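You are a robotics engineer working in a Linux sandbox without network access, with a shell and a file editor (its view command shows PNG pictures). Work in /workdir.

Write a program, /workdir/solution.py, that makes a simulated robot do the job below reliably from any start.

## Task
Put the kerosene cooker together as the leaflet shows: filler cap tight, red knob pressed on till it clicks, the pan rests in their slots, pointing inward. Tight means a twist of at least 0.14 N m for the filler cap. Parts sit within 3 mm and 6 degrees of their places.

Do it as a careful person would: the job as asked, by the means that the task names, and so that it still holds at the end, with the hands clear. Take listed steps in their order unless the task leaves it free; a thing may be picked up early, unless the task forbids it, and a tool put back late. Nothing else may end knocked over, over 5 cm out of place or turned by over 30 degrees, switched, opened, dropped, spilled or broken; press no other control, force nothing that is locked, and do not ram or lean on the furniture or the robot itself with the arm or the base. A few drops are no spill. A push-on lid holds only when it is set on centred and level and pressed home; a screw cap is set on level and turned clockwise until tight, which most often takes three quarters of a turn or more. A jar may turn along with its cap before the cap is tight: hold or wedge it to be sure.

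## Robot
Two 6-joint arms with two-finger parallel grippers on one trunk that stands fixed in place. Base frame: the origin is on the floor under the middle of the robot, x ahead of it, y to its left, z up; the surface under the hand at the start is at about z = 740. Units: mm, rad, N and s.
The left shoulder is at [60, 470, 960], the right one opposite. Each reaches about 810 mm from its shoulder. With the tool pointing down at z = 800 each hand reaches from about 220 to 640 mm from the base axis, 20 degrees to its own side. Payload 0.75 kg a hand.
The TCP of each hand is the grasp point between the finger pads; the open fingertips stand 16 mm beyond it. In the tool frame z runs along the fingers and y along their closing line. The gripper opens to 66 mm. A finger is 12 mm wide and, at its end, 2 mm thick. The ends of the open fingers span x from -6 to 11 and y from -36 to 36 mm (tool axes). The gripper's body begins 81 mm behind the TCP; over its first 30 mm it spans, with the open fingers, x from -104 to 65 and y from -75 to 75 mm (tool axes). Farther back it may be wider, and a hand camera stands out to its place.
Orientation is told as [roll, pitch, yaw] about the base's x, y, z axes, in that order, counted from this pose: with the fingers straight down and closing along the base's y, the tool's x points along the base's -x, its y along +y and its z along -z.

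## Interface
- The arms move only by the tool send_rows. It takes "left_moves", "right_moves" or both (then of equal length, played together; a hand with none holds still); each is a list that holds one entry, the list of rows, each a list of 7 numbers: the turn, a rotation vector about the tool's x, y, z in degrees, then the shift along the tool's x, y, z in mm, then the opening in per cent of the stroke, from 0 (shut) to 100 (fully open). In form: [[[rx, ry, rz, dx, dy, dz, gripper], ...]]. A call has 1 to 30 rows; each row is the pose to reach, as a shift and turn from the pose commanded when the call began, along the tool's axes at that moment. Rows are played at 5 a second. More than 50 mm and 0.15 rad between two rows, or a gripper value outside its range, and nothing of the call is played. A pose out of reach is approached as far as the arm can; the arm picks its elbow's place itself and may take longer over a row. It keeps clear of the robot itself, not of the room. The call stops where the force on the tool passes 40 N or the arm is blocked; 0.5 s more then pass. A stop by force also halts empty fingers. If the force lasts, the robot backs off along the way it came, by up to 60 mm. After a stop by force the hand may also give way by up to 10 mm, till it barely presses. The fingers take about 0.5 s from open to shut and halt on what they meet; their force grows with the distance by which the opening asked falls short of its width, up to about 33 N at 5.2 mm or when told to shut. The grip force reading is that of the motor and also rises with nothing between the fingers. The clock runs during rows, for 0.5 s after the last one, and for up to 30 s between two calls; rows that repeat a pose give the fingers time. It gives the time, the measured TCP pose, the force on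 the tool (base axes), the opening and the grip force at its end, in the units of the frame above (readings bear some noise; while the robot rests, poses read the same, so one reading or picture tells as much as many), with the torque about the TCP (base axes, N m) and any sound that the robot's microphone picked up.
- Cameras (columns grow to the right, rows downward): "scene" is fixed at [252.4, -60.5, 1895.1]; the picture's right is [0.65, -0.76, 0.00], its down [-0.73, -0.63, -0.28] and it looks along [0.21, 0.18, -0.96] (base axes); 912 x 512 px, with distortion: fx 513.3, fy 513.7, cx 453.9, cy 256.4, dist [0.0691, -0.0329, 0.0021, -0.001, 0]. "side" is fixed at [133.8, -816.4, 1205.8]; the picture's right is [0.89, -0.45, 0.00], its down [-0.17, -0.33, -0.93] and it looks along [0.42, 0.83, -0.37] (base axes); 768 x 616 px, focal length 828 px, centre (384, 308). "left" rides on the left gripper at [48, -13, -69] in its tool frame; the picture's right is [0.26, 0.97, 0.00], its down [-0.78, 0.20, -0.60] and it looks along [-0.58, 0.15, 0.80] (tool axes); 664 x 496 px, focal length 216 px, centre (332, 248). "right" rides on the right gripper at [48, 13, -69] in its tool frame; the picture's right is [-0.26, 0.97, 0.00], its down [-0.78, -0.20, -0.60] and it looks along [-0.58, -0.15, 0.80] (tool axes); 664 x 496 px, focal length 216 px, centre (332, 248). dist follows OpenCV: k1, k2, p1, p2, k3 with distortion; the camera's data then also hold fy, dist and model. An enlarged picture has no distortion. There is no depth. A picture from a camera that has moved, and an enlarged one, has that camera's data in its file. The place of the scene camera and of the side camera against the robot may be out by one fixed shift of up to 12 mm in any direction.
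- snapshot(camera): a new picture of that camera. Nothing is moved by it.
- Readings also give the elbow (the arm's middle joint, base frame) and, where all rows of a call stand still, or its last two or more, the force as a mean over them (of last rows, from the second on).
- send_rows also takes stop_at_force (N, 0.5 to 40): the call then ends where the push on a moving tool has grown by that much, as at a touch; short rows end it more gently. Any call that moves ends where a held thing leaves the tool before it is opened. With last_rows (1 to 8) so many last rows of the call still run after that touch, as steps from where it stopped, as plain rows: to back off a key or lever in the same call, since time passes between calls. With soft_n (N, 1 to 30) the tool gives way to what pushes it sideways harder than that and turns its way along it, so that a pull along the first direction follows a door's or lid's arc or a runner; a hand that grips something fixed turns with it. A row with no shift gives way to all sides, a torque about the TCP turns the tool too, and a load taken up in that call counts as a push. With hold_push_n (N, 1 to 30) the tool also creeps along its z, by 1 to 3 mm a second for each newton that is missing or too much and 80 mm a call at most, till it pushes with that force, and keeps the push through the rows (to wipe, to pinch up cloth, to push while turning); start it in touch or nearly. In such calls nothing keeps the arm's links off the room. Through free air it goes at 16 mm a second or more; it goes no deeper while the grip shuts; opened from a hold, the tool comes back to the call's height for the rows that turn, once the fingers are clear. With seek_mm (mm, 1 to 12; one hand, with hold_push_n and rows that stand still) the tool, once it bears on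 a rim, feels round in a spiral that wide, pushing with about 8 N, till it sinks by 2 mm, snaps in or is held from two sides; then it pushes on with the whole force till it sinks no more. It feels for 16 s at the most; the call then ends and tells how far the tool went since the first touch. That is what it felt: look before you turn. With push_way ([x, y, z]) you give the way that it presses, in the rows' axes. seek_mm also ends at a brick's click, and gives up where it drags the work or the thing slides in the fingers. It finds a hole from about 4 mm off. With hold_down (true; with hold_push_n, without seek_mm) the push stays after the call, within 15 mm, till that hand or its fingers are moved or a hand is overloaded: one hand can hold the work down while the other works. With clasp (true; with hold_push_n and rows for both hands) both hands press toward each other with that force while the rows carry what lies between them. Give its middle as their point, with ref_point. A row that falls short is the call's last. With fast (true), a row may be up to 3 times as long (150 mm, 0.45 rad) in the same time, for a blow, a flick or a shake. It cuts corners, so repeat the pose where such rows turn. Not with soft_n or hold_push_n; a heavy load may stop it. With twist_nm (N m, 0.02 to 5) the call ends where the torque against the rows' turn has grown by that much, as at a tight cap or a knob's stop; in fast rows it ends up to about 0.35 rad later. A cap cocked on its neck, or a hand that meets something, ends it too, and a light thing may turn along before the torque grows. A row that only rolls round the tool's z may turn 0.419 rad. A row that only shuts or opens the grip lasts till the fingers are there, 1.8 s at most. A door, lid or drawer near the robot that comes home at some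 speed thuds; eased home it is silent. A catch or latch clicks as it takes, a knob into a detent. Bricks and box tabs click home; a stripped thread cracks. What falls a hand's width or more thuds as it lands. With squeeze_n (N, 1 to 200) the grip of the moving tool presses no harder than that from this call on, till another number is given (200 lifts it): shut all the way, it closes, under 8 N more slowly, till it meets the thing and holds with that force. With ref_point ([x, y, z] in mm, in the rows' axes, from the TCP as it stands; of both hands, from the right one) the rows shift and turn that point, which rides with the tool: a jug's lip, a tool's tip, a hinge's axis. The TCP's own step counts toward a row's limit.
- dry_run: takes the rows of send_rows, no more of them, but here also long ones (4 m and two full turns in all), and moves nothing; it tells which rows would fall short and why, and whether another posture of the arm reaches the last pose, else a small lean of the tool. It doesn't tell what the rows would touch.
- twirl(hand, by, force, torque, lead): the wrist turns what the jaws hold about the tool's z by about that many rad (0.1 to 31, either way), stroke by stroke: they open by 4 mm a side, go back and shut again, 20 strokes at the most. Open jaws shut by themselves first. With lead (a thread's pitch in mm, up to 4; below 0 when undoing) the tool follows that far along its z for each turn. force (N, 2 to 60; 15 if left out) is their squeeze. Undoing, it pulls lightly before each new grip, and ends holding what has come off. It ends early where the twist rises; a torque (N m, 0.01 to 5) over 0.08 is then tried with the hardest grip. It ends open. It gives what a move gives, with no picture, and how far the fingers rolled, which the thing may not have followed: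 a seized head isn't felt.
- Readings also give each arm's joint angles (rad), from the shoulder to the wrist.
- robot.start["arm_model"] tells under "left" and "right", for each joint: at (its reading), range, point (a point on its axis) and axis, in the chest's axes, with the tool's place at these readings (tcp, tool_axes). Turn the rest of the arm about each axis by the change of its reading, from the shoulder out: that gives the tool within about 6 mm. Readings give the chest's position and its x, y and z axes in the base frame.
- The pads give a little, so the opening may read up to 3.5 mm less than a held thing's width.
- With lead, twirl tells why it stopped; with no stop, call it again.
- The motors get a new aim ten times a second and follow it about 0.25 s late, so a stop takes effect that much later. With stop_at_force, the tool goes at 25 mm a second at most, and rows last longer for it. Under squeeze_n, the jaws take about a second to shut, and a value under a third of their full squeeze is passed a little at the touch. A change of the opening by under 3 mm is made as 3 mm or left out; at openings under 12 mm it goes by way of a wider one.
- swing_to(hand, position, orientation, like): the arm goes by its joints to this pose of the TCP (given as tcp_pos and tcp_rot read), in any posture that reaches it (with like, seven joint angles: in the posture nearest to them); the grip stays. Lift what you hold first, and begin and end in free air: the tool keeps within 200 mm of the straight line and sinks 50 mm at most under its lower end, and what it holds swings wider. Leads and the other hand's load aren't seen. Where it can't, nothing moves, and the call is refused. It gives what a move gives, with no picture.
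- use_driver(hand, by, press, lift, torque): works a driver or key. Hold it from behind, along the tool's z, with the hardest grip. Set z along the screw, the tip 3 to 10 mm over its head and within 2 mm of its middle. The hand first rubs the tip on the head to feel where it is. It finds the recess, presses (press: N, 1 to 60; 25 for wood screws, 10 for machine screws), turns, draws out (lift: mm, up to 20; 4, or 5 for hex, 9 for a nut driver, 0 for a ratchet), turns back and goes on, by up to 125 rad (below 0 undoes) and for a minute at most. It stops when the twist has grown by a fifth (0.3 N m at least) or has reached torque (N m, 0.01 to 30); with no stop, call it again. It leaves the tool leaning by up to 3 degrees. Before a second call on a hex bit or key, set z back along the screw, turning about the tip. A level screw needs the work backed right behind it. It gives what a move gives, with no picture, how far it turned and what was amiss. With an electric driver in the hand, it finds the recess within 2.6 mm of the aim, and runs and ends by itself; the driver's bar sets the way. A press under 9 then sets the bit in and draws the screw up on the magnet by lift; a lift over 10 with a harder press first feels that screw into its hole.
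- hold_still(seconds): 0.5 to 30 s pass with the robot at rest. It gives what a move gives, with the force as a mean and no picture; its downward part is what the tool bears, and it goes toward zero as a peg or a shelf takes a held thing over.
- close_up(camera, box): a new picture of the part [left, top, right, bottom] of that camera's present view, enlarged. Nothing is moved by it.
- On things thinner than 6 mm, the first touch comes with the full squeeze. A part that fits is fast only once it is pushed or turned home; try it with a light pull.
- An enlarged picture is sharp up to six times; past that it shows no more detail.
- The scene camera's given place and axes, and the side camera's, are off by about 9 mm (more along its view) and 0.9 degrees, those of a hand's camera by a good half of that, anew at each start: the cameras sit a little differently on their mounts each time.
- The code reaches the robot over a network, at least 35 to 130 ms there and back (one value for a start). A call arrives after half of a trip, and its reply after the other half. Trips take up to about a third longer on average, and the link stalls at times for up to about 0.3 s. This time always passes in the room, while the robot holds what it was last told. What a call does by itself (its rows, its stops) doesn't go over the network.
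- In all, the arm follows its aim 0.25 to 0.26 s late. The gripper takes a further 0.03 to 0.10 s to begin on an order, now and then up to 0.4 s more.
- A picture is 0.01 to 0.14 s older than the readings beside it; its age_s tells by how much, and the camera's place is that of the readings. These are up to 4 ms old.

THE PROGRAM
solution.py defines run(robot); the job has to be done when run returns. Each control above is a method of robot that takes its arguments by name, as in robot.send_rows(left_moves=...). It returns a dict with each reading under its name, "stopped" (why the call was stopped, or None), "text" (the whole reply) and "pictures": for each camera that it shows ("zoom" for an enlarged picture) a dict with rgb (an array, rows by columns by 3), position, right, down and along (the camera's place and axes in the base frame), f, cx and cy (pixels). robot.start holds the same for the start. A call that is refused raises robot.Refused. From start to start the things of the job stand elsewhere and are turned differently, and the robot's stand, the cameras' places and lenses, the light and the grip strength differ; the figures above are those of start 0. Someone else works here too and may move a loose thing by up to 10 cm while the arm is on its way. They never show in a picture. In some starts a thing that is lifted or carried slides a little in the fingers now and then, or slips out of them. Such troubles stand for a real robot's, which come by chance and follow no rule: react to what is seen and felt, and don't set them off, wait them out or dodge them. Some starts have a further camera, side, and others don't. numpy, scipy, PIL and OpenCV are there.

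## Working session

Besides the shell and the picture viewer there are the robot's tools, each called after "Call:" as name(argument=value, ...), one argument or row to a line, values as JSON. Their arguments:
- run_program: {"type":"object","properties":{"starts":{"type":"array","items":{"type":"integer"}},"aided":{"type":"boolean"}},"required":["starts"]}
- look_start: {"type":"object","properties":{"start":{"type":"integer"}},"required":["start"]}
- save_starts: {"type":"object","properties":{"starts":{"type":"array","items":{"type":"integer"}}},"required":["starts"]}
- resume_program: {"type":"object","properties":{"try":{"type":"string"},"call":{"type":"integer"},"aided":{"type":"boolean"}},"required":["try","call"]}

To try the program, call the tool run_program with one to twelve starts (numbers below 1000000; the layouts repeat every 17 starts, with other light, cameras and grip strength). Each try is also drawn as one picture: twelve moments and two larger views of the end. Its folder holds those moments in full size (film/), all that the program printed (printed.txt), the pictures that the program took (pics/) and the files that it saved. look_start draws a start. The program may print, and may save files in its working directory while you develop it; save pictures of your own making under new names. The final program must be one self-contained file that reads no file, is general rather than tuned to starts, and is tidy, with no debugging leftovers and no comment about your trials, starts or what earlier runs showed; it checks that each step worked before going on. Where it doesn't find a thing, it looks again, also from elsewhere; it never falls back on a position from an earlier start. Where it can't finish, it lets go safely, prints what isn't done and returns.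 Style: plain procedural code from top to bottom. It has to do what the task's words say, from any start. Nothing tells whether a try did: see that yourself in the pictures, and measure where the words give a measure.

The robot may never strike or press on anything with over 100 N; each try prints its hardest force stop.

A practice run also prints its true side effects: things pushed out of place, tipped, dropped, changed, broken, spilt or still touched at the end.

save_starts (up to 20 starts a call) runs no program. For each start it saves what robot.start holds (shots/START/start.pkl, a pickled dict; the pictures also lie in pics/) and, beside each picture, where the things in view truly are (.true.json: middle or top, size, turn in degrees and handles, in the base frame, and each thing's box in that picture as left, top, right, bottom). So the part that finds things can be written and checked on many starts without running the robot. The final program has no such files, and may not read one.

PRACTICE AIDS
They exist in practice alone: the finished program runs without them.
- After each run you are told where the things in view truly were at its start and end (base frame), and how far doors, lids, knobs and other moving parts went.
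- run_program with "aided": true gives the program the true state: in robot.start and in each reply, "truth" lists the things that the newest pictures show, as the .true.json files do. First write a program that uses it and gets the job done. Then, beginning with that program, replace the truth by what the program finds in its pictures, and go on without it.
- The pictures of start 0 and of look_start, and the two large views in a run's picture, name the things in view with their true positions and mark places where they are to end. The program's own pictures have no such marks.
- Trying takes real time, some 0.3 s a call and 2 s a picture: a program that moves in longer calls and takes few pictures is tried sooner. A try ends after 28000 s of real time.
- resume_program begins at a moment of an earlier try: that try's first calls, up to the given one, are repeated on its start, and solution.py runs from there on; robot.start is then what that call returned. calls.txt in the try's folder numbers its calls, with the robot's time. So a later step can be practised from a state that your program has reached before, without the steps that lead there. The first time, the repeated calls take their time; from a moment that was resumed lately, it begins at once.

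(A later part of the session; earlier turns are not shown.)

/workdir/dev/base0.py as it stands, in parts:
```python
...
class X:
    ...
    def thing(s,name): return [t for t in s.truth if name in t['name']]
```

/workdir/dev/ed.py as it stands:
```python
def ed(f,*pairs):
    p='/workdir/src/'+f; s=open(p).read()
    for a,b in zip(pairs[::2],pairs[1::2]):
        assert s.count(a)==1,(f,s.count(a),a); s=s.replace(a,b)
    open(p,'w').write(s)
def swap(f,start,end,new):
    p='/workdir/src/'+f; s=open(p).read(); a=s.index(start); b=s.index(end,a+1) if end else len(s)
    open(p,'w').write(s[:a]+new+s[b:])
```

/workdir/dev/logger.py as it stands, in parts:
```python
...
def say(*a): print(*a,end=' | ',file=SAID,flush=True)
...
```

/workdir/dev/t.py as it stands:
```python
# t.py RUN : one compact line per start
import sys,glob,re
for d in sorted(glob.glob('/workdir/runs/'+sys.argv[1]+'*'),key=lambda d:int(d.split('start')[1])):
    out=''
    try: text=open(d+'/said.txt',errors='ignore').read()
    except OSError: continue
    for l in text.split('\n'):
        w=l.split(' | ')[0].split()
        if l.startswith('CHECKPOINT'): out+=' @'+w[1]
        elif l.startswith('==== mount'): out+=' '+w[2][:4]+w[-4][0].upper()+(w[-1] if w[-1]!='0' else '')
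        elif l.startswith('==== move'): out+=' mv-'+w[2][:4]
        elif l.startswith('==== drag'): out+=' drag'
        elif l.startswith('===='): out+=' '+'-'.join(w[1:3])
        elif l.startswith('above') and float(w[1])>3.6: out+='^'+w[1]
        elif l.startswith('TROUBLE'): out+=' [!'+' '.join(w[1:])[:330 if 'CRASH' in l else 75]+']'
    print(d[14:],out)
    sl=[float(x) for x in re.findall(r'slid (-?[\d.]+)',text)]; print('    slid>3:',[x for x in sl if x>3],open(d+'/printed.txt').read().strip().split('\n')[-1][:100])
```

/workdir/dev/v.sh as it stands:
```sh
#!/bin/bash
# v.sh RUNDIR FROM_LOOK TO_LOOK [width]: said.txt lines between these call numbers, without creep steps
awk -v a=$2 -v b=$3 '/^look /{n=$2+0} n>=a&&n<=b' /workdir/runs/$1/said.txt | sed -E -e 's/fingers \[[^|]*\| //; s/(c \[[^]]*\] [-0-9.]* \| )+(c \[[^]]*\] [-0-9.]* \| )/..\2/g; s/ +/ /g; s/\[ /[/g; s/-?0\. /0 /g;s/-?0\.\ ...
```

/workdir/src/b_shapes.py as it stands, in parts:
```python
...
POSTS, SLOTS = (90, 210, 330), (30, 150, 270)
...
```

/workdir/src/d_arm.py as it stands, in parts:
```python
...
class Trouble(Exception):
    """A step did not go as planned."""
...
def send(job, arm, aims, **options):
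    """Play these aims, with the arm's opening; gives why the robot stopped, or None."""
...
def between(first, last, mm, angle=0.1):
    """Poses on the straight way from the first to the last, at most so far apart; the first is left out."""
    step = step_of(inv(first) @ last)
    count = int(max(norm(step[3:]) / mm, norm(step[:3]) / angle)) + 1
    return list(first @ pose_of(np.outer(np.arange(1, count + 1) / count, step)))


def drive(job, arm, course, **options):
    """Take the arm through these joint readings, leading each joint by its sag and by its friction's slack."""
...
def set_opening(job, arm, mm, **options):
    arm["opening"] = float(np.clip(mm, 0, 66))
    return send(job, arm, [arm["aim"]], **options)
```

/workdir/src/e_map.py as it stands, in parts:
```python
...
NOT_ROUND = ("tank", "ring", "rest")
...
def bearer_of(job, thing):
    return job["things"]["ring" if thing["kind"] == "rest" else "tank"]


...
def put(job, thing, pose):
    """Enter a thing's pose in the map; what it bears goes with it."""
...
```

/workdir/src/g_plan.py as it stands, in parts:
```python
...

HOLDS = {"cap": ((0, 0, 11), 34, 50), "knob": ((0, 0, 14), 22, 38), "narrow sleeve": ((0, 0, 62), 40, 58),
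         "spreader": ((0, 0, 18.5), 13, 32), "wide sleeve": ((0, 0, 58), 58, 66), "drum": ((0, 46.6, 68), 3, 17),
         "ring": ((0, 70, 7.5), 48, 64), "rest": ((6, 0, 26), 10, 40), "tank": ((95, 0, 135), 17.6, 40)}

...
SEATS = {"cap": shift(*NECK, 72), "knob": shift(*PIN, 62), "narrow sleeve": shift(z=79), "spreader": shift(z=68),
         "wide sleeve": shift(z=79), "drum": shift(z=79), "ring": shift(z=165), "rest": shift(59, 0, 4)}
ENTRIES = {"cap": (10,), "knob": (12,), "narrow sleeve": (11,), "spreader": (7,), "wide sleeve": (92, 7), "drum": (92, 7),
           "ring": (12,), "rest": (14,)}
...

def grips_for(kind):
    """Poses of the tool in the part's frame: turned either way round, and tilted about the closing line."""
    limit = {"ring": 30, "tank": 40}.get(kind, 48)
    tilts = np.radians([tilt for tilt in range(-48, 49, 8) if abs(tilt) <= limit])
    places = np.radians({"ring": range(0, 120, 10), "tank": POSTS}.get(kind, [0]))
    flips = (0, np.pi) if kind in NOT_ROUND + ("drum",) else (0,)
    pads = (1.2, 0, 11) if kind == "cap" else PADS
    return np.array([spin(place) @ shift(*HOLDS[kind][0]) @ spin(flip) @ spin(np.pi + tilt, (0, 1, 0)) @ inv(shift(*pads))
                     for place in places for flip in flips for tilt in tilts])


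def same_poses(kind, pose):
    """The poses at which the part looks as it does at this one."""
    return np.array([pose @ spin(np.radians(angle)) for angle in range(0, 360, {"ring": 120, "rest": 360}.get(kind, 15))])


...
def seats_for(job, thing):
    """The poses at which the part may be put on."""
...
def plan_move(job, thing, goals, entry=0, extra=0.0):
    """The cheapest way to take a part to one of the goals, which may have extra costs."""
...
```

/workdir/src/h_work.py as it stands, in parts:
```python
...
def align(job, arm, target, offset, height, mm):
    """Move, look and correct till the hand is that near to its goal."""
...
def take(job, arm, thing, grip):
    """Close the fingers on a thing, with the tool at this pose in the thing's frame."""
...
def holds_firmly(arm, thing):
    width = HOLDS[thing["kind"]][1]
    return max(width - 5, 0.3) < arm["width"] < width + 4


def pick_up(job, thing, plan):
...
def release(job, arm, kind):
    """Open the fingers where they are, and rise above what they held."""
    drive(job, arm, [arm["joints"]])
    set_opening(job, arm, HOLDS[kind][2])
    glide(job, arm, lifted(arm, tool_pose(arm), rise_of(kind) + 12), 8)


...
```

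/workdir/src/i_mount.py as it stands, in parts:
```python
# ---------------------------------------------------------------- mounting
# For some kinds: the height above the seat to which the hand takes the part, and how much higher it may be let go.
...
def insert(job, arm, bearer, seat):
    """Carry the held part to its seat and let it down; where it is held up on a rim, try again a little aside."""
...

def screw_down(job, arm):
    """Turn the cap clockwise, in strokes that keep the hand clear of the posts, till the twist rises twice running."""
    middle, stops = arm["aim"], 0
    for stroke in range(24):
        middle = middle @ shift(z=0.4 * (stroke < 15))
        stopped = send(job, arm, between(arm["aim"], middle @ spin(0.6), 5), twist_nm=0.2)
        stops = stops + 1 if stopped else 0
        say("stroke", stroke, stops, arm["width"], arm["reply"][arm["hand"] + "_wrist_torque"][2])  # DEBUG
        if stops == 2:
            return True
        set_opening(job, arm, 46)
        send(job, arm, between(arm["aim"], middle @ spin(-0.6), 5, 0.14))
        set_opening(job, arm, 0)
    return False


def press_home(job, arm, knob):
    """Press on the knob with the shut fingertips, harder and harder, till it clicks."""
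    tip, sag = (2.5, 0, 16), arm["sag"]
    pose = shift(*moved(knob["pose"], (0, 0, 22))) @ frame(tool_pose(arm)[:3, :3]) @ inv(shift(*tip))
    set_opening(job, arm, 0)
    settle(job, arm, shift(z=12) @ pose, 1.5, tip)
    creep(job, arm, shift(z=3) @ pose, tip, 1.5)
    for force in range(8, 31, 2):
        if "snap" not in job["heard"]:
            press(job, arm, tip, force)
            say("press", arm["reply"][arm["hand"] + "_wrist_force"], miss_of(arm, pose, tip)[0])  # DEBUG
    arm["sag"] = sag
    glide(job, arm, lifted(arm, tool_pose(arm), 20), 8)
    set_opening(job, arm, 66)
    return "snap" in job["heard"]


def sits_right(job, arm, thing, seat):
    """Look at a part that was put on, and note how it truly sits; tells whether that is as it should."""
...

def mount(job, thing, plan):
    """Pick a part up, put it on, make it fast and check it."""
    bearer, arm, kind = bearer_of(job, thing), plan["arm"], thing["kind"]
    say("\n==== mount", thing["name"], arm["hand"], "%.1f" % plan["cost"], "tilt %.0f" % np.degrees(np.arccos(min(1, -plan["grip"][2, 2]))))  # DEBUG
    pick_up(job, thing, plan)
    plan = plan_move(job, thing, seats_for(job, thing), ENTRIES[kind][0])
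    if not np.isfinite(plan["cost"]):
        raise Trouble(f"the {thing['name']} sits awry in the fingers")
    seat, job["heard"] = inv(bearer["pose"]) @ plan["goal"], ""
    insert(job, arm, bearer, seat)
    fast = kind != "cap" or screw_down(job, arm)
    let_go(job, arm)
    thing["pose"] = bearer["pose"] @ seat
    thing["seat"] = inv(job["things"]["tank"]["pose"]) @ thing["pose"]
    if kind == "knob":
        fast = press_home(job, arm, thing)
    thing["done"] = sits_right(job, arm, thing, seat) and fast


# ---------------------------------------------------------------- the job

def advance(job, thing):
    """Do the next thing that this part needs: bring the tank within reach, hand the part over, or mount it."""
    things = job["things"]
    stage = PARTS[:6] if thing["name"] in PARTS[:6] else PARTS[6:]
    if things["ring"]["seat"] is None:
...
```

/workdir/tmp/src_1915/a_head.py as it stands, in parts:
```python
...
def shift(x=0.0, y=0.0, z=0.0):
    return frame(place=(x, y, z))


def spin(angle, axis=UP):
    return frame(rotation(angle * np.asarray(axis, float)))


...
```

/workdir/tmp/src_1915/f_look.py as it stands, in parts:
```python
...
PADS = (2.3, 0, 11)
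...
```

```bash
cd /workdir && cat > tmp/e.py <<'E'
exec(open('/workdir/dev/ed.py').read())
swap('i_mount.py','def screw_down','def press_home','''def screw_down(job, arm, cap, offset):
    """Turn the cap clockwise, in strokes that keep the hand clear of the posts, till the twist rises twice running."""
    middle, stops = arm["aim"], 0
    for stroke in range(24):
        stopped = send(job, arm, between(arm["aim"], middle @ spin(0.6), 5), twist_nm=0.2)
        stops = stops + 1 if "torque" in str(stopped) else 0
        say("stroke", stroke, stops, arm["width"], arm["reply"][arm["hand"] + "_wrist_torque"][2])  # DEBUG
        if not holds_firmly(arm, cap):
            raise Trouble("the cap left the fingers")
        if stops == 2:
            return True
        set_opening(job, arm, HOLDS["cap"][2])
        send(job, arm, between(arm["aim"], middle @ spin(-0.6), 5, 0.14))
        put(job, cap, shift(z=-np.clip(cap["seat"][2, 3] - SEATS["cap"][2, 3], 0, 0.38)) @ cap["pose"])
        if stroke % 2:
            align(job, arm, job["things"]["tank"], offset @ spin(-0.6), 1, 2)
            drive(job, arm, [arm["joints"]])
            middle = arm["aim"] @ spin(0.6)
        set_opening(job, arm, 0)
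    return False


''')
swap('i_mount.py','def mount(','# ------','''def mount(job, thing, plan):
    """Pick a part up, put it on, make it fast and check it; a cap that is on its neck already is only tightened."""
    bearer, arm, kind, job["heard"] = bearer_of(job, thing), plan["arm"], thing["kind"], ""
    say("\\n==== mount", thing["name"], arm["hand"], "%.1f" % plan["cost"], "tilt %.0f" % np.degrees(np.arccos(min(1, -plan["grip"][2, 2]))))  # DEBUG
    if kind == "cap" and thing["seat"] is not None:
        seat = inv(bearer["pose"]) @ plan["goal"]
        take(job, arm, thing, inv(thing["pose"]) @ plan["goal"] @ plan["grip"])
    else:
        pick_up(job, thing, plan)
        plan = plan_move(job, thing, seats_for(job, thing), ENTRIES[kind][0])
        if not np.isfinite(plan["cost"]):
            raise Trouble(f"the {thing['name']} sits awry in the fingers")
        seat = inv(bearer["pose"]) @ plan["goal"]
        insert(job, arm, bearer, seat)
        thing["pose"], thing["grip"], arm["holds"] = shift(z=6 * (kind == "cap")) @ bearer["pose"] @ seat, None, None
        thing["seat"] = inv(job["things"]["tank"]["pose"]) @ thing["pose"]
    fast = kind != "cap" or screw_down(job, arm, thing, seat @ spin(0) @ upright_grip("cap"))
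    release(job, arm, kind)
    if kind == "knob":
        fast = press_home(job, arm, thing)
    thing["done"] = sits_right(job, arm, thing, seat) and fast


''')
ed('i_mount.py','seat @ spin(0) @ upright_grip("cap")','seat @ grip_at("cap", 0, 0, 0)')
swap('g_plan.py','def grips_for','def same_poses','''def grip_at(kind, place, flip, tilt):
    """The tool's pose in the part's frame: at a place round it, turned, and tilted about the closing line."""
    pads = (1.2, 0, 11) if kind == "cap" else PADS
    return spin(place) @ shift(*HOLDS[kind][0]) @ spin(flip) @ spin(np.pi + tilt, (0, 1, 0)) @ inv(shift(*pads))


def grips_for(kind):
    limit = {"ring": 30, "tank": 40}.get(kind, 48)
    tilts = np.radians([tilt for tilt in range(-48, 49, 8) if abs(tilt) <= limit])
    places = np.radians({"ring": range(0, 120, 10), "tank": POSTS}.get(kind, [0]))
    flips = (0, np.pi) if kind in NOT_ROUND + ("drum",) else (0,)
    return np.array([grip_at(kind, place, flip, tilt) for place in places for flip in flips for tilt in tilts])


''')
ed('g_plan.py','"narrow sleeve": ((0, 0, 62), 40, 58)','"narrow sleeve": ((0, 0, 55), 40, 58)','"wide sleeve": ((0, 0, 58), 58, 66), "drum": ((0, 46.6, 68), 3, 17)','"wide sleeve": ((0, 0, 51), 58, 66), "drum": ((0, 46.6, 64), 3, 17)','"rest": ((6, 0, 26), 10, 40)','"rest": ((6, 0, 22), 10, 40)')
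E
python3 tmp/e.py; dev/b.sh 4; cat tmp/simplan.py | head -50
```

```text
exec(open('/workdir/dev/lab.py').read())
import copy
def D(job,p): return [int(norm(p[:2,3]-a['shoulder'][:2])) for a in job['arms'].values()]
def tilt(pl): return int(round(np.degrees(np.arccos(np.clip(-(pl['goal']@pl['grip'])[2,2],-1,1)))))
def sim(s,edge=240):
    job=true_job(s); T=job['things']; tank=T['tank']; out=[]; n=0
    job['top']=ConvexHull([(edge,-640),(900,-640),(900,640),(edge,640)]).equations
    out.append('tank %s %d'%(tank['pose'][:2,3].round(),np.degrees(heading(tank['pose']))))
    def bring(parts,caution):
        nonlocal n
        for _ in range(6):
            pl=plan_drag(job,parts,caution)
            if not pl: return
            avoid=np.vstack([columns_of([dict(tank,pose=p)]) for p in pl['passed']])
            for th in pl['blockers']:
                near=min((a['shoulder'] for a in job['arms'].values()),key=lambda sh:norm(sh-th['pose'][:3,3]))
                a=plan_aside(job,th,near,430,avoid); n+=1
                if a['cost']>99: out.append('!!NO ASIDE '+th['name']); continue
                th['pose']=a['goal']; out.append('aside '+th['name'])
            put(job,tank,pl['passed'][-1]); n+=1; out.append('DRAG %s %d t%d-> %s %d'%(pl['arm']['hand'][0],abs(pl['way']),np.degrees(np.arccos(min(1,-pl['grip'][2,2]))),tank['pose'][:2,3].round(),np.degrees(heading(tank['pose']))))
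    for name in PARTS:
        th=T[name]
        if name in('cap','ring'): bring([T[x] for x in (PARTS[:6] if name=='cap' else PARTS[6:])],0)
        for k in range(3):
            goals=seats_for(job,th); pl=plan_move(job,th,goals,ENTRIES[th['kind']][0])
            if pl['cost']<99: break
            a=plan_hand_over(job,th,goals)
            if a['cost']<99: th['pose']=a['goal']; n+=1; out.append('ferry %s %s%d'%(name,a['arm']['hand'][0],tilt(a)))
            else:
                out.append('?stuck '+name)
                if not T['ring']['done']: bring([T[x] for x in (PARTS[:6] if name!='ring' else PARTS[6:]) if not T[x]['done']],k+1)
        if pl['cost']>99: out.append('!!FAIL '+name); pl=dict(pl,goal=goals[0])
        else: out.append('%s %s%d %.1f'%(name[:4],pl['arm']['hand'][0],tilt(pl),pl['cost']))
        th['seat']=inv(tank['pose'])@pl['goal']; th['done']=True; put(job,tank,tank['pose'])
    return n,out
if __name__=='__main__':
    for s in map(int,sys.argv[1:]):
        t=time.time(); n,out=sim(s); print(s,'extra',n,'%.0fs'%(time.time()-t),' | '.join(out),flush=True)
```

Call:
run_program(
  starts=[0,9,10,11,12,13,14,15,16,3,5,6],
  aided=true,
)

```text
start 0: the program ran to its end; ended at 2442 s after 2391 calls; force stops 0; side effects: none; picture: runs/030_start0/film.png
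truly, at the start (base frame, mm): kerosene cooker tank middle [543.0, 134.0, 829.0], turned -13.0 degrees; narrow flame sleeve middle [411.0, -340.0, 777.0], turned -26.0 degrees; flame spreader middle [727.0, -225.0, 752.0], turned -47.0 degrees; wide flame sleeve middle [490.0, -57.0, 775.0], turned -86.0 degrees; heat drum middle [643.0, -96.0, 780.0], turned -105.0 degrees; cooker top ring middle [567.0, 431.0, 749.0], turned 104.0 degrees; pan rest middle [377.0, 454.0, 757.0], turned 131.0 degrees; pan rest middle [330.0, 83.0, 757.0], turned -164.0 degrees; pan rest middle [308.0, 182.0, 757.0], turned -25.0 degrees; filler cap middle [596.0, -240.0, 749.0], turned -21.0 degrees; wick lever knob middle [386.0, -156.0, 751.0], turned -19.0 degrees
truly, at the end (base frame, mm): kerosene cooker tank middle [373.0, 64.0, 829.0], turned -102.0 degrees; narrow flame sleeve middle [376.0, 79.0, 856.0], turned -36.0 degrees; flame spreader middle [376.0, 79.0, 899.0], turned 17.0 degrees; wide flame sleeve middle [375.0, 79.0, 854.0], turned -142.0 degrees; heat drum middle [375.0, 79.0, 859.0], turned 171.0 degrees; cooker top ring middle [375.0, 79.0, 914.0], turned 18.0 degrees; pan rest middle [480.0, 392.0, 757.0], turned 179.0 degrees; pan rest middle [415.0, 123.0, 926.0], turned 49.0 degrees; pan rest middle [318.0, 91.0, 926.0], turned 168.0 degrees; filler cap middle [290.0, 97.0, 821.0], turned 46.0 degrees; wick lever knob middle [348.0, -53.0, 813.0], turned 118.0 degrees
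not done: ['rest 3']

start 9: the program ran to its end; ended at 1115 s after 986 calls; force stops 0; side effects: stove rest1 is still touched; picture: runs/030_start9/film.png
truly, at the start (base frame, mm): kerosene cooker tank middle [498.0, 18.0, 829.0], turned 180.0 degrees; narrow flame sleeve middle [451.0, -384.0, 777.0], turned 65.0 degrees; flame spreader middle [283.0, -325.0, 752.0], turned 25.0 degrees; wide flame sleeve middle [552.0, -369.0, 775.0], turned -12.0 degrees; heat drum middle [441.0, -233.0, 780.0], turned -52.0 degrees; cooker top ring middle [487.0, 333.0, 749.0], turned -120.0 degrees; pan rest middle [281.0, 302.0, 757.0], turned -23.0 degrees; pan rest middle [318.0, -92.0, 757.0], turned -82.0 degrees; pan rest middle [283.0, 183.0, 757.0], turned 155.0 degrees; filler cap middle [341.0, -232.0, 749.0], turned -176.0 degrees; wick lever knob middle [374.0, -365.0, 751.0], turned -138.0 degrees
truly, at the end (base frame, mm): kerosene cooker tank middle [353.0, -33.0, 829.0], turned -105.0 degrees; narrow flame sleeve middle [357.0, -19.0, 857.0], turned 96.0 degrees; flame spreader middle [357.0, -19.0, 899.0], turned -95.0 degrees; wide flame sleeve middle [357.0, -20.0, 854.0], turned 18.0 degrees; heat drum middle [358.0, -19.0, 859.0], turned 36.0 degrees; cooker top ring middle [385.0, -16.0, 917.0], turned 134.0 degrees; pan rest middle [380.0, 181.0, 815.0], turned -93.0 degrees; pan rest middle [501.0, -536.0, 757.0], turned -179.0 degrees; pan rest middle [283.0, 183.0, 757.0], turned 155.0 degrees; filler cap middle [272.0, 4.0, 821.0], turned -179.0 degrees; wick lever knob middle [322.0, -149.0, 813.0], turned 175.0 degrees; cooker leaflet middle [797.0, 324.0, 873.0], turned -89.0 degrees
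knob: the knob does not go down
ring: the left hand does not come to its place
rest 1: the ring is not where it was
rest 1: the rest 1 is not seen in the fingers

start 10: the program ran to its end; ended at 757 s after 671 calls; force stops 0; side effects: none; picture: runs/030_start10/film.png
truly, at the start (base frame, mm): kerosene cooker tank middle [549.0, -51.0, 829.0], turned 6.0 degrees; narrow flame sleeve middle [363.0, -176.0, 777.0], turned -68.0 degrees; flame spreader middle [320.0, -256.0, 752.0], turned 38.0 degrees; wide flame sleeve middle [671.0, -297.0, 775.0], turned 20.0 degrees; heat drum middle [548.0, -284.0, 780.0], turned 59.0 degrees; cooker top ring middle [586.0, 287.0, 749.0], turned -86.0 degrees; pan rest middle [386.0, 299.0, 757.0], turned -55.0 degrees; pan rest middle [306.0, 179.0, 757.0], turned -129.0 degrees; pan rest middle [364.0, 369.0, 757.0], turned 155.0 degrees; filler cap middle [448.0, -298.0, 749.0], turned 8.0 degrees; wick lever knob middle [346.0, -394.0, 751.0], turned 7.0 degrees
truly, at the end (base frame, mm): kerosene cooker tank middle [358.0, 63.0, 828.0], turned -99.0 degrees; narrow flame sleeve middle [360.0, 77.0, 856.0], turned -62.0 degrees; flame spreader middle [359.0, 78.0, 899.0], turned -47.0 degrees; wide flame sleeve middle [360.0, 77.0, 854.0], turned 26.0 degrees; heat drum middle [359.0, 77.0, 859.0], turned -40.0 degrees; cooker top ring middle [361.0, 77.0, 914.0], turned -100.0 degrees; pan rest middle [381.0, 23.0, 926.0], turned -69.0 degrees; pan rest middle [398.0, 121.0, 926.0], turned 50.0 degrees; pan rest middle [303.0, 87.0, 926.0], turned 170.0 degrees; filler cap middle [273.0, 90.0, 821.0], turned 74.0 degrees; wick lever knob middle [340.0, -57.0, 813.0], turned 87.0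 degrees
not done: []

start 11: the program ran to its end; ended at 632 s after 555 calls; force stops 0; side effects: none; picture: runs/030_start11/film.png
truly, at the start (base frame, mm): kerosene cooker tank middle [437.0, -16.0, 829.0], turned -90.0 degrees; narrow flame sleeve middle [555.0, -491.0, 777.0], turned -27.0 degrees; flame spreader middle [361.0, -246.0, 752.0], turned 126.0 degrees; wide flame sleeve middle [452.0, -308.0, 775.0], turned -176.0 degrees; heat drum middle [669.0, -270.0, 780.0], turned 174.0 degrees; cooker top ring middle [565.0, 311.0, 749.0], turned 70.0 degrees; pan rest middle [404.0, 273.0, 757.0], turned -57.0 degrees; pan rest middle [617.0, -16.0, 757.0], turned 50.0 degrees; pan rest middle [319.0, 250.0, 757.0], turned 15.0 degrees; filler cap middle [579.0, -338.0, 749.0], turned -170.0 degrees; wick lever knob middle [522.0, -274.0, 751.0], turned -99.0 degrees
truly, at the end (base frame, mm): kerosene cooker tank middle [353.0, 70.0, 829.0], turned -113.0 degrees; narrow flame sleeve middle [359.0, 83.0, 856.0], turned 10.0 degrees; flame spreader middle [359.0, 82.0, 899.0], turned 117.0 degrees; wide flame sleeve middle [359.0, 82.0, 854.0], turned 176.0 degrees; heat drum middle [358.0, 82.0, 859.0], turned 168.0 degrees; cooker top ring middle [359.0, 82.0, 914.0], turned 7.0 degrees; pan rest middle [405.0, 116.0, 926.0], turned 37.0 degrees; pan rest middle [617.0, -16.0, 757.0], turned 50.0 degrees; pan rest middle [319.0, 250.0, 757.0], turned 15.0 degrees; filler cap middle [278.0, 117.0, 821.0], turned -115.0 degrees; wick lever knob middle [307.0, -42.0, 813.0], turned -62.0 degrees
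rest 2: there is no way to move the rest 2
rest 2: there is no way to move the rest 2
rest 2: there is no way to move the rest 2
rest 2: there is no way to move the rest 2

start 12: the program ran to its end; ended at 759 s after 669 calls; force stops 0; side effects: none; picture: runs/030_start12/film.png
truly, at the start (base frame, mm): kerosene cooker tank middle [477.0, 12.0, 829.0], turned -99.0 degrees; narrow flame sleeve middle [386.0, -427.0, 777.0], turned 152.0 degrees; flame spreader middle [333.0, -342.0, 752.0], turned 50.0 degrees; wide flame sleeve middle [392.0, -255.0, 775.0], turned 118.0 degrees; heat drum middle [589.0, -283.0, 780.0], turned -60.0 degrees; cooker top ring middle [584.0, 312.0, 749.0], turned -85.0 degrees; pan rest middle [342.0, 219.0, 757.0], turned 76.0 degrees; pan rest middle [310.0, -11.0, 757.0], turned 105.0 degrees; pan rest middle [406.0, 420.0, 757.0], turned 104.0 degrees; filler cap middle [476.0, -319.0, 749.0], turned 70.0 degrees; wick lever knob middle [651.0, -392.0, 751.0], turned 156.0 degrees
truly, at the end (base frame, mm): kerosene cooker tank middle [367.0, 65.0, 829.0], turned -103.0 degrees; narrow flame sleeve middle [371.0, 78.0, 857.0], turned 33.0 degrees; flame spreader middle [615.0, -222.0, 752.0], turned 135.0 degrees; wide flame sleeve middle [371.0, 78.0, 854.0], turned 59.0 degrees; heat drum middle [371.0, 78.0, 859.0], turned -73.0 degrees; cooker top ring middle [371.0, 78.0, 914.0], turned -103.0 degrees; pan rest middle [500.0, 507.0, 757.0], turned -179.0 degrees; pan rest middle [494.0, -348.0, 757.0], turned -1.0 degrees; pan rest middle [313.0, 92.0, 926.0], turned 167.0 degrees; filler cap middle [285.0, 99.0, 821.0], turned 147.0 degrees; wick lever knob middle [339.0, -52.0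, 813.0], turned 170.0 degrees
drum: the right arm stopped: stopped in row 1 (right hand): the held thing left the tool; the commanded pose is now the measured one
rest 2: there is no way to move the rest 2
rest 2: there is no way to move the rest 2
rest 2: there is no way to move the rest 2

start 13: the program ran to its end; ended at 1047 s after 984 calls; force stops 0; side effects: none; picture: runs/030_start13/film.png
truly, at the start (base frame, mm): kerosene cooker tank middle [420.0, 163.0, 829.0], turned 79.0 degrees; narrow flame sleeve middle [368.0, -84.0, 777.0], turned -107.0 degrees; flame spreader middle [657.0, -241.0, 752.0], turned 122.0 degrees; wide flame sleeve middle [451.0, -77.0, 775.0], turned 102.0 degrees; heat drum middle [590.0, -115.0, 780.0], turned -35.0 degrees; cooker top ring middle [560.0, 487.0, 749.0], turned 88.0 degrees; pan rest middle [634.0, 147.0, 757.0], turned 88.0 degrees; pan rest middle [606.0, 343.0, 757.0], turned -127.0 degrees; pan rest middle [312.0, 421.0, 757.0], turned -166.0 degrees; filler cap middle [345.0, -198.0, 749.0], turned 136.0 degrees; wick lever knob middle [417.0, -162.0, 751.0], turned -47.0 degrees; red rice dough middle [485.0, -975.0, 769.0], turned -90.0 degrees; steel dough disc middle [485.0, -975.0, 742.0], turned 0.0 degrees; press piston middle [600.0, -980.0, 751.0], turned -90.0 degrees
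truly, at the end (base frame, mm): kerosene cooker tank middle [337.0, 57.0, 828.0], turned 115.0 degrees; narrow flame sleeve middle [343.0, 43.0, 856.0], turned 157.0 degrees; flame spreader middle [343.0, 42.0, 899.0], turned 70.0 degrees; wide flame sleeve middle [343.0, 43.0, 854.0], turned -53.0 degrees; heat drum middle [343.0, 42.0, 859.0], turned -100.0 degrees; cooker top ring middle [343.0, 43.0, 914.0], turned -7.0 degrees; pan rest middle [297.0, 77.0, 926.0], turned 143.0 degrees; pan rest middle [336.0, -14.0, 926.0], turned -97.0 degrees; pan rest middle [397.0, 67.0, 926.0], turned 22.0 degrees; filler cap middle [423.0, 80.0, 821.0], turned 41.0 degrees; wick lever knob middle [287.0, 166.0, 813.0], turned 173.0 degrees
not done: []

start 14: the program ran to its end; ended at 1319 s after 1265 calls; force stops 0; side effects: none; picture: runs/030_start14/film.png
truly, at the start (base frame, mm): kerosene cooker tank middle [422.0, -26.0, 829.0], turned -180.0 degrees; narrow flame sleeve middle [273.0, -341.0, 777.0], turned 112.0 degrees; flame spreader middle [471.0, -209.0, 752.0], turned -64.0 degrees; wide flame sleeve middle [387.0, -489.0, 775.0], turned -79.0 degrees; heat drum middle [524.0, -352.0, 780.0], turned 70.0 degrees; cooker top ring middle [490.0, 227.0, 749.0], turned 92.0 degrees; pan rest middle [306.0, 378.0, 757.0], turned 77.0 degrees; pan rest middle [255.0, 205.0, 757.0], turned 8.0 degrees; pan rest middle [337.0, 241.0, 757.0], turned -128.0 degrees; filler cap middle [373.0, -349.0, 749.0], turned -168.0 degrees; wick lever knob middle [672.0, -135.0, 751.0], turned -112.0 degrees
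truly, at the end (base frame, mm): kerosene cooker tank middle [337.0, 33.0, 828.0], turned -142.0 degrees; narrow flame sleeve middle [349.0, 41.0, 856.0], turned 76.0 degrees; flame spreader middle [348.0, 41.0, 899.0], turned -69.0 degrees; wide flame sleeve middle [349.0, 41.0, 854.0], turned -25.0 degrees; heat drum middle [349.0, 41.0, 859.0], turned 63.0 degrees; cooker top ring middle [347.0, 43.0, 914.0], turned 101.0 degrees; pan rest middle [297.0, 13.0, 926.0], turned -150.0 degrees; pan rest middle [491.0, 367.0, 746.0], turned 170.0 degrees; pan rest middle [345.0, 101.0, 926.0], turned 94.0 degrees; filler cap middle [294.0, 111.0, 821.0], turned -173.0 degrees; wick lever knob middle [242.0, -42.0, 813.0], turned -30.0 degrees; cooker leaflet middle [767.0, 274.0, 873.0], turned -92.0 degrees
rest 1: the rest 1 does not go down
rest 1: the rest 1 does not go down
rest 1: the rest 1 does not go down
rest 3: the left arm stopped: stopped in row 3 (left hand): the held thing left the tool; the commanded pose is now the measured one

start 15: the program ran to its end; ended at 911 s after 857 calls; force stops 0; side effects: none; picture: runs/030_start15/film.png
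truly, at the start (base frame, mm): kerosene cooker tank middle [423.0, -32.0, 829.0], turned -88.0 degrees; narrow flame sleeve middle [410.0, -480.0, 777.0], turned -166.0 degrees; flame spreader middle [281.0, -307.0, 752.0], turned -54.0 degrees; wide flame sleeve middle [599.0, -83.0, 775.0], turned -5.0 degrees; heat drum middle [497.0, -309.0, 780.0], turned -62.0 degrees; cooker top ring middle [541.0, 239.0, 749.0], turned -105.0 degrees; pan rest middle [379.0, 190.0, 757.0], turned -148.0 degrees; pan rest middle [261.0, 96.0, 757.0], turned 114.0 degrees; pan rest middle [311.0, 346.0, 757.0], turned 15.0 degrees; filler cap middle [366.0, -289.0, 749.0], turned -179.0 degrees; wick lever knob middle [577.0, -159.0, 751.0], turned -5.0 degrees
truly, at the end (base frame, mm): kerosene cooker tank middle [345.0, 13.0, 829.0], turned -75.0 degrees; narrow flame sleeve middle [342.0, 26.0, 856.0], turned -92.0 degrees; flame spreader middle [342.0, 26.0, 899.0], turned 141.0 degrees; wide flame sleeve middle [342.0, 27.0, 854.0], turned -8.0 degrees; heat drum middle [342.0, 26.0, 859.0], turned -114.0 degrees; cooker top ring middle [342.0, 26.0, 914.0], turned -75.0 degrees; pan rest middle [358.0, 83.0, 926.0], turned 75.0 degrees; pan rest middle [468.0, 475.0, 757.0], turned -179.0 degrees; pan rest middle [285.0, 11.0, 926.0], turned -165.0 degrees; filler cap middle [256.0, 4.0, 821.0], turned -89.0 degrees; wick lever knob middle [376.0, -104.0, 813.0], turned 39.0 degrees
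drum: the drum slides in the fingers
rest 1: the rest 1 does not go down
rest 3: there is no way to move the rest 3
rest 3: there is no way to move the rest 3

start 16: the program ran to its end; ended at 779 s after 704 calls; force stops 0; side effects: none; picture: runs/030_start16/film.png
truly, at the start (base frame, mm): kerosene cooker tank middle [579.0, -34.0, 829.0], turned 7.0 degrees; narrow flame sleeve middle [622.0, -263.0, 777.0], turned -111.0 degrees; flame spreader middle [504.0, -255.0, 752.0], turned -142.0 degrees; wide flame sleeve middle [403.0, -254.0, 775.0], turned -74.0 degrees; heat drum middle [585.0, -467.0, 780.0], turned 106.0 degrees; cooker top ring middle [541.0, 220.0, 749.0], turned -89.0 degrees; pan rest middle [372.0, 81.0, 757.0], turned 40.0 degrees; pan rest middle [539.0, 386.0, 757.0], turned 178.0 degrees; pan rest middle [394.0, 175.0, 757.0], turned 9.0 degrees; filler cap middle [383.0, -76.0, 749.0], turned 54.0 degrees; wick lever knob middle [379.0, -403.0, 751.0], turned -107.0 degrees
truly, at the end (base frame, mm): kerosene cooker tank middle [452.0, -136.0, 829.0], turned 30.0 degrees; narrow flame sleeve middle [439.0, -144.0, 857.0], turned -110.0 degrees; flame spreader middle [438.0, -144.0, 899.0], turned -157.0 degrees; wide flame sleeve middle [439.0, -144.0, 854.0], turned -60.0 degrees; heat drum middle [439.0, -144.0, 859.0], turned 138.0 degrees; cooker top ring middle [541.0, 220.0, 749.0], turned -89.0 degrees; pan rest middle [372.0, 81.0, 757.0], turned 40.0 degrees; pan rest middle [539.0, 386.0, 757.0], turned 178.0 degrees; pan rest middle [394.0, 175.0, 757.0], turned 9.0 degrees; filler cap middle [483.0, -219.0, 821.0], turned 87.0 degrees; wick lever knob middle [556.0, -75.0, 813.0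], turned 91.0 degrees
ring: there is no way to move the ring
ring: there is no way to move the ring
ring: there is no way to move the ring
ring: there is no way to move the ring

start 3: the program ran to its end; ended at 2254 s after 2353 calls; force stops 0; side effects: none; picture: runs/030_start3/film.png
truly, at the start (base frame, mm): kerosene cooker tank middle [485.0, -58.0, 829.0], turned -79.0 degrees; narrow flame sleeve middle [354.0, -252.0, 777.0], turned -172.0 degrees; flame spreader middle [371.0, -374.0, 752.0], turned 170.0 degrees; wide flame sleeve middle [475.0, -436.0, 775.0], turned 162.0 degrees; heat drum middle [495.0, -310.0, 780.0], turned 77.0 degrees; cooker top ring middle [595.0, 270.0, 749.0], turned -91.0 degrees; pan rest middle [298.0, 170.0, 757.0], turned -120.0 degrees; pan rest middle [397.0, 246.0, 757.0], turned -91.0 degrees; pan rest middle [469.0, 213.0, 757.0], turned -91.0 degrees; filler cap middle [666.0, -364.0, 749.0], turned -85.0 degrees; wick lever knob middle [657.0, -172.0, 751.0], turned 86.0 degrees
truly, at the end (base frame, mm): kerosene cooker tank middle [368.0, 23.0, 829.0], turned -104.0 degrees; narrow flame sleeve middle [372.0, 37.0, 856.0], turned -155.0 degrees; flame spreader middle [372.0, 36.0, 899.0], turned -159.0 degrees; wide flame sleeve middle [372.0, 36.0, 854.0], turned 117.0 degrees; heat drum middle [372.0, 36.0, 859.0], turned 4.0 degrees; cooker top ring middle [372.0, 36.0, 914.0], turned -103.0 degrees; pan rest middle [315.0, 49.0, 926.0], turned 167.0 degrees; pan rest middle [480.0, 372.0, 757.0], turned 179.0 degrees; pan rest middle [412.0, 80.0, 926.0], turned 47.0 degrees; filler cap middle [286.0, 58.0, 821.0], turned -25.0 degrees; wick lever knob middle [340.0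, -94.0, 813.0], turned 88.0 degrees
rest 3: there is no way to move the rest 3
not done: ['rest 3']

start 5: the program ran to its end; ended at 2300 s after 2399 calls; force stops 0; side effects: none; picture: runs/030_start5/film.png
truly, at the start (base frame, mm): kerosene cooker tank middle [546.0, 23.0, 829.0], turned -85.0 degrees; narrow flame sleeve middle [389.0, -278.0, 777.0], turned -77.0 degrees; flame spreader middle [581.0, -359.0, 752.0], turned -12.0 degrees; wide flame sleeve middle [326.0, 4.0, 775.0], turned 166.0 degrees; heat drum middle [628.0, -191.0, 780.0], turned 3.0 degrees; cooker top ring middle [508.0, 410.0, 749.0], turned -113.0 degrees; pan rest middle [588.0, 229.0, 757.0], turned 153.0 degrees; pan rest middle [318.0, 175.0, 757.0], turned 118.0 degrees; pan rest middle [344.0, 380.0, 757.0], turned -52.0 degrees; filler cap middle [370.0, -195.0, 749.0], turned -148.0 degrees; wick lever knob middle [564.0, -298.0, 751.0], turned 23.0 degrees
truly, at the end (base frame, mm): kerosene cooker tank middle [390.0, 65.0, 829.0], turned -82.0 degrees; narrow flame sleeve middle [389.0, 79.0, 856.0], turned 157.0 degrees; flame spreader middle [389.0, 78.0, 899.0], turned 10.0 degrees; wide flame sleeve middle [389.0, 79.0, 854.0], turned 174.0 degrees; heat drum middle [388.0, 78.0, 859.0], turned 10.0 degrees; cooker top ring middle [389.0, 78.0, 914.0], turned -82.0 degrees; pan rest middle [500.0, 402.0, 757.0], turned 180.0 degrees; pan rest middle [330.0, 70.0, 926.0], turned -173.0 degrees; pan rest middle [411.0, 131.0, 926.0], turned 68.0 degrees; filler cap middle [301.0, 67.0, 821.0], turned -125.0 degrees; wick lever knob middle [407.0, -54.0, 813.0], turned 76.0 degrees
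not done: ['rest 3']

start 6: the program ran to its end; ended at 1033 s after 1045 calls; force stops 0; side effects: stove drum is still touched; picture: runs/030_start6/film.png
truly, at the start (base frame, mm): kerosene cooker tank middle [421.0, -82.0, 829.0], turned 88.0 degrees; narrow flame sleeve middle [709.0, -133.0, 777.0], turned 76.0 degrees; flame spreader middle [624.0, -251.0, 752.0], turned 89.0 degrees; wide flame sleeve middle [566.0, -498.0, 775.0], turned 82.0 degrees; heat drum middle [505.0, -327.0, 780.0], turned 5.0 degrees; cooker top ring middle [534.0, 265.0, 749.0], turned -39.0 degrees; pan rest middle [315.0, 196.0, 757.0], turned 71.0 degrees; pan rest middle [382.0, 93.0, 757.0], turned 147.0 degrees; pan rest middle [354.0, 416.0, 757.0], turned 13.0 degrees; filler cap middle [339.0, -321.0, 749.0], turned -173.0 degrees; wick lever knob middle [613.0, -330.0, 751.0], turned 39.0 degrees
truly, at the end (base frame, mm): kerosene cooker tank middle [396.0, -103.0, 828.0], turned 88.0 degrees; narrow flame sleeve middle [396.0, -117.0, 856.0], turned -16.0 degrees; flame spreader middle [395.0, -118.0, 899.0], turned -92.0 degrees; wide flame sleeve middle [395.0, -118.0, 854.0], turned 140.0 degrees; heat drum middle [395.0, -117.0, 862.0], turned -107.0 degrees; cooker top ring middle [534.0, 265.0, 749.0], turned -39.0 degrees; pan rest middle [315.0, 196.0, 757.0], turned 71.0 degrees; pan rest middle [382.0, 93.0, 757.0], turned 147.0 degrees; pan rest middle [354.0, 416.0, 757.0], turned 13.0 degrees; filler cap middle [483.0, -121.0, 821.0], turned -114.0 degrees; wick lever knob middle [401.0, 18.0, 813.0], turned 72.0 degrees
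drum: the drum does not go down
drum: the drum does not go down
drum: the drum does not go down
drum: the drum does not go down
```

```bash
cd /workdir; python3 dev/t.py 030 | cut -c1-700
```

```text
030_start0  @10 mv-rest mv-rest drag @105 drag @129 mv-wide mv-rest drag @229 mv-cap @269 capR @410 knobR8 @471 knobR16 @522 narrR8 @570 spreR48 @613 wideR16 @657 drumR40 @708 drag @746 ringL @798 restL @844 restL @883 mv-rest @908 mv-rest @943 mv-rest @976 mv-rest @1010 mv-rest @1043 mv-rest @1076 mv-rest @1109 mv-rest @1143 mv-rest @1176 mv-rest @1210 mv-rest @1246 mv-rest @1280 mv-rest @1312 mv-rest @1345 mv-rest @1377 mv-rest @1412 mv-rest @1450 mv-rest @1484 mv-rest @1518 mv-rest @1550 mv-rest @1586 mv-rest @1621 mv-rest @1656 mv-rest @1689 mv-rest @1722 mv-rest @1756 mv-rest @1791 mv-rest @1825 mv-rest @1858 mv-rest @1893 mv-rest @1929 mv-rest @1960 mv-rest @1994 mv-rest @2028 mv-rest 
    slid>3: [] not done: ['rest 3']
030_start3  @9 drag @28 mv-cap @68 capR @201 knobR32 @259 narrR8 @302 spreR8 @346 wideR8^13.7 @418 drumR @459 mv-rest drag @520 ringL @569 restL @608 restL @648 [!648 there is no way to move the rest 3] @656 mv-rest @689 mv-rest @726 mv-rest @761 mv-rest @795 mv-rest @832 mv-rest @867 mv-rest @904 mv-rest @938 mv-rest @972 mv-rest @1009 mv-rest @1049 mv-rest @1083 mv-rest @1118 mv-rest @1155 mv-rest @1192 mv-rest @1228 mv-rest @1260 mv-rest @1297 mv-rest @1331 mv-rest @1367 mv-rest @1400 mv-rest @1434 mv-rest @1469 mv-rest @1503 mv-rest @1542 mv-rest @1579 mv-rest @1614 mv-rest @1649 mv-rest @1682 mv-rest @1716 mv-rest @1753 mv-rest @1791 mv-rest @1829 mv-rest @1867 mv-rest @1904 mv-rest @19
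    slid>3: [] not done: ['rest 3']
030_start5  @11 drag @42 capR @175 knobR @230 narrR24 @266 spreR24 @304 wideR24 @358 drumR24 @399 mv-rest drag @460 ringL @509 restL @549 restL^9.4^9.3^9.4 @675 mv-rest @709 mv-rest @744 mv-rest @777 mv-rest @813 mv-rest @847 mv-rest @880 mv-rest @913 mv-rest @952 mv-rest @987 mv-rest @1024 mv-rest @1061 mv-rest @1096 mv-rest @1130 mv-rest @1166 mv-rest @1200 mv-rest @1232 mv-rest @1267 mv-rest @1306 mv-rest @1341 mv-rest @1377 mv-rest @1414 mv-rest @1451 mv-rest @1485 mv-rest @1517 mv-rest @1552 mv-rest @1586 mv-rest @1621 mv-rest @1657 mv-rest @1693 mv-rest @1728 mv-rest @1764 mv-rest @1800 mv-rest @1833 mv-rest @1867 mv-rest @1903 mv-rest @1938 mv-rest @1974 mv-rest @2011 mv-rest @2048 mv
    slid>3: [] not done: ['rest 3']
030_start6  @12 drag @34 capR @169 knobR16 @228 narrR48 @275 spreR8 @316 wideR @354 drumR^4.7^5.0^7.4^8.1^5.8 [!496 the drum does not go down] mv-drum @523 drumR^6.4^5.7^7.5^8.9^7.9 [!673 the drum does not go down] mv-drum @704 drumR^6.4^5.1^7.4^7.7^5.0 [!863 the drum does not go down] mv-drum @894 drumR^7.1^6.1^7.1^6.5^5.1 [!1045 the drum does not go down]
    slid>3: [] drum: the drum does not go down
030_start9  @11 mv-drum drag @91 drag @124 capR @248 knobR^8.2^8.0^8.4^7.9^8.1 [!380 the knob does not go down] mv-knob @405 knobR @456 narrR8 @494 spreR16 @531 wideR16 @586 drumR @632 mv-rest drag @700 drag @725 drag [!779 the left hand does not come to its place] @790 drag @830 ringL @877 restL^8.2^24.6^9.0 [!984 the ring is not where it was] mv-rest [!986 the rest 1 is not seen in the fingers]
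    slid>3: [3.5, 3.6, 3.3, 3.5] rest 1: the rest 1 is not seen in the fingers
030_start10  @11 drag @54 capR @186 knobR @245 narrR8 @290 spreR16 @326 wideR24 @370 drumR @414 mv-rest drag @482 ringL^4.8 @533 restL @577 restL @612 restL8^7.7
    slid>3: [] not done: []
030_start11  @12 capR @136 drag @157 knobR @211 narrR8 @260 spreR8 @300 wideR16 @349 drumR24 @396 drag @434 ringL @485 restL @527 [!527 there is no way to move the rest 2] @537 [!537 there is no way to move the rest 2] @546 [!546 there is no way to move the rest 2] @555 [!555 there is no way to move the rest 2]
    slid>3: [] rest 2: there is no way to move the rest 2
030_start12  @11 drag @42 capR @166 knobR16 @225 narrR16 @294 spreR16 @334 wideR24 @381 drumR24 [!414 the right arm stopped: stopped in row 1 (right hand): the held thing le] @424 drumR24 @474 mv-rest mv-rest drag @566 ringL @608 restL @649 [!649 there is no way to move the rest 2] @660 [!660 there is no way to move the rest 2] @669 [!669 there is no way to move the rest 2]
    slid>3: [] rest 2: there is no way to move the rest 2
030_start13  @12 mv-narr mv-wide drag @137 drag @166 mv-cap @189 mv-cap mv-knob mv-wide drag @309 capR @438 knobR @490 narrR @530 spreR24 @571 wideR @620 drumR24 @670 drag @701 drag @742 ringL @789 mv-rest @823 restL @863 restL^19.5^7.1 @947 restL8
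    slid>3: [] not done: []
030_start14  @10 drag @47 capR @186 knobR40 @245 narrR @289 spreR @324 wideR8 @376 drumR @426 drag @455 ringL @506 restL^7.6^7.4^7.4^7.4^7.4 [!655 the rest 1 does not go down] mv-rest @679 restL^15.0^14.8^14.5^13.9^5.1 [!807 the rest 1 does not go down] mv-rest @832 restL^5.4^4.9^5.0^5.0^4.7 [!981 the rest 1 does not go down] mv-rest @1012 restL^4.8^4.3 @1115 restL @1155 mv-rest @1188 mv-rest @1220 mv-rest @1254 mv-rest [!1265 the left arm stopped: stopped in row 3 (left hand): the held thing lef]
    slid>3: [3.1, 3.4] rest 3: the left arm stopped: stopped in row 3 (left hand): the held thing left the tool; the comman
030_start15  @9 capR @136 drag @155 knobR16 @209 narrR8 @252 spreR8 @289 wideR32 @333 drumR [!347 the drum slides in the fingers] mv-drum @372 drumR @424 mv-rest drag @482 ringL^6.6 @530 restL8^12.2^11.9^12.1^12.0^12.1 [!659 the rest 1 does not go down] mv-rest @688 restL @741 restL^8.1^8.0 @848 [!848 there is no way to move the rest 3] @857 [!857 there is no way to move the rest 3]
    slid>3: [5.6] rest 3: there is no way to move the rest 3
030_start16  @12 drag @31 mv-cap drag @75 mv-cap mv-spre mv-wide drag @197 capR @329 knobR8^7.6 @414 narrR16 @457 spreR @494 wideR @528 drumR @570 drag @611 drag @628 drag @675 [!675 there is no way to move the ring] @686 [!686 there is no way to move the ring] @695 [!695 there is no way to move the ring] @704 [!704 there is no way to move the ring]
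    slid>3: [3.6, 3.4] ring: there is no way to move the ring
```

```bash
cd /workdir && dev/v.sh 030_start14 490 580 330 | grep -v "slid" | cut -c1-330
```

```text
look 502 | grip 0.74 [0.4 -1.2 0.1 0.1 0 -0.1] | rest 1 3 0.00 0 [0 0 0 0 0 0] | tank 7 0.48 1638 [-0.1 0 0.9 -1.2 -1. 0.3] | 
above 2.5 [] | 
look 506 | rest 1 3 0.00 0 [0 0 0 0 0 0] | tank 7 0.55 1640 [-0.1 0.2 0.1 -0.4 -0.5 0.8] | measure 0.67 [0.1 -0.6 -0.4 -1.7 -1.7 1.6] | 
SEATED ring [0.1 -0.6 -0.4 -1.7 -1.7 1.6] | 
CHECKPOINT 506 | 
==== mount rest 1 left 2.5 tilt 0 | 
look 508 | tank 10 0.48 967 [0.1 0.1 -0.7 -1.5 0.5 -1.3] | rest 1 1 0.73 341 [-0.1 0 0.8 -0.6 -2. 0 ] | nose [0.73, 0.49] | 
look 510 | tank 10 0.39 641 [-0.1 0 -0.1 0.9 0.5 0.3] | rest 1 1 0.64 394 [0 0 1.1 -0.4 0 0.3] | miss [0.4 -1. 1.2] 1.4 | 
look 513 | tank 10 0.39 410 [-0.2 -0.2 0 -0.6 0.3 0.6] | rest 1 1 0.66 442 [0 0 0.2 -0.4 -0.2 0.3] | miss [0.4 0.9 -1.3] 0.4 | width 9.2 | 
look 516 | grip 0.82 [0 -0.2 0.3 0.1 0.3 0 ] | tank 10 0.39 636 [0.1 0 0 0.2 -0.4 0 ] | 
look 522 | grip 0.90 [0.8 0.8 -0.4 0.1 0 0.4] | tank 9 0.53 826 [0 0.1 0.1 0.2 -0.1 0.3] | ring 1 0.72 1159 [0.1 0 0.4 -1.9 -1.2 -1. ] | 
look 526 | grip 0.89 [0.2 0 0.3 0 -0.1 -0.2] | tank 9 0.60 762 [0 0.1 -0.2 0 -0.1 0.2] | ring 1 0.77 1062 [0 -0.1 0.4 -0.3 0.3 -0.3] | miss [0.7 1.5 1.4] 0.4 | 
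look 528 | grip 0.91 [0 0.1 0 0 0 0.1] | tank 9 0.58 694 [0 0.1 0 0.2 -0.1 0.1] | ring 1 0.76 1009 [0 -0.1 0.4 -0.1 0.4 -0.2] | miss [0.8 0.1 1.4] 0.3 | ..c [-0.7 0.6 -7.2] 10.4 | 
look 548 | grip 0.90 [0.1 -0.3 0.1 0 0 -0.2] | tank 9 0.60 791 [-0.1 0 0 -0.2 0.2 0.2] | ring 1 0.62 958 [0 0 -1.3 0.3 -1.5 -0.1] | 
above 7.6 [([306.0, 378.0, 757.0], 77.0, 0, [740.0, 775.0]), ([255.0, 205.0, 757.0], 8.0, 0, [740.0, 775.0]), ([313.0, 89.0, 935.0], 127.0, 1, [917.0, 953.0])] | 
look 550 | grip 0.90 [-0.1 0.2 -0.1 0 0 0.1] | tank 9 0.55 716 [0 0.1 0 0.1 -0.5 0.5] | ring 1 0.77 1069 [0 -0.1 2.9 -0.4 3.4 0 ] | miss [3.1 0.5 0.5] 2.7 | 
look 552 | grip 0.93 [-0.1 0 -0.1 0 0 0.2] | tank 9 0.58 791 [0 0.1 -0.2 0.2 0 -0.2] | ring 1 0.72 1119 [0 -0.1 0.2 0 0.1 -0.3] | miss [-0.7 -0.7 -0.3] 0.6 | ..c [0.1 0.5 -7.4] 11.2 | 
look 573 | grip 0.91 [0.1 -0.1 0.1 0 0 -0.1] | tank 9 0.65 815 [0 0.1 -0.1 0 0.3 -0.1] | ring 1 0.66 1039 [0 -0.1 1.4 0 1.5 -0.1] | 
above 7.4 [([306.0, 378.0, 757.0], 77.0, 0, [740.0, 775.0]), ([255.0, 205.0, 757.0], 8.0, 0, [740.0, 775.0]), ([315.0, 89.0, 935.0], 125.0, 1, [917.0, 953.0])] | 
look 575 | grip 0.87 [-0.1 0.2 0 0 0 0 ] | tank 9 0.57 771 [0.1 0 0 -0.4 -0.6 0.4] | ring 1 0.75 1002 [0 0 -1.6 0.9 -1.8 0.2] | miss [-1.8 -1.1 0.8] 1.5 | 
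look 577 | grip 0.90 [0 0 -0.1 0 0 0.1] | tank 9 0.65 759 [-0.1 0.1 0 0.1 0.3 -0.1] | ring 1 0.75 1029 [0 -0.1 0.5 0 0.7 -0.4] | miss [0.2 1. -0.5] 0.2 | ..c [-0.5 0.7 -7.4] 11.2 | 
```

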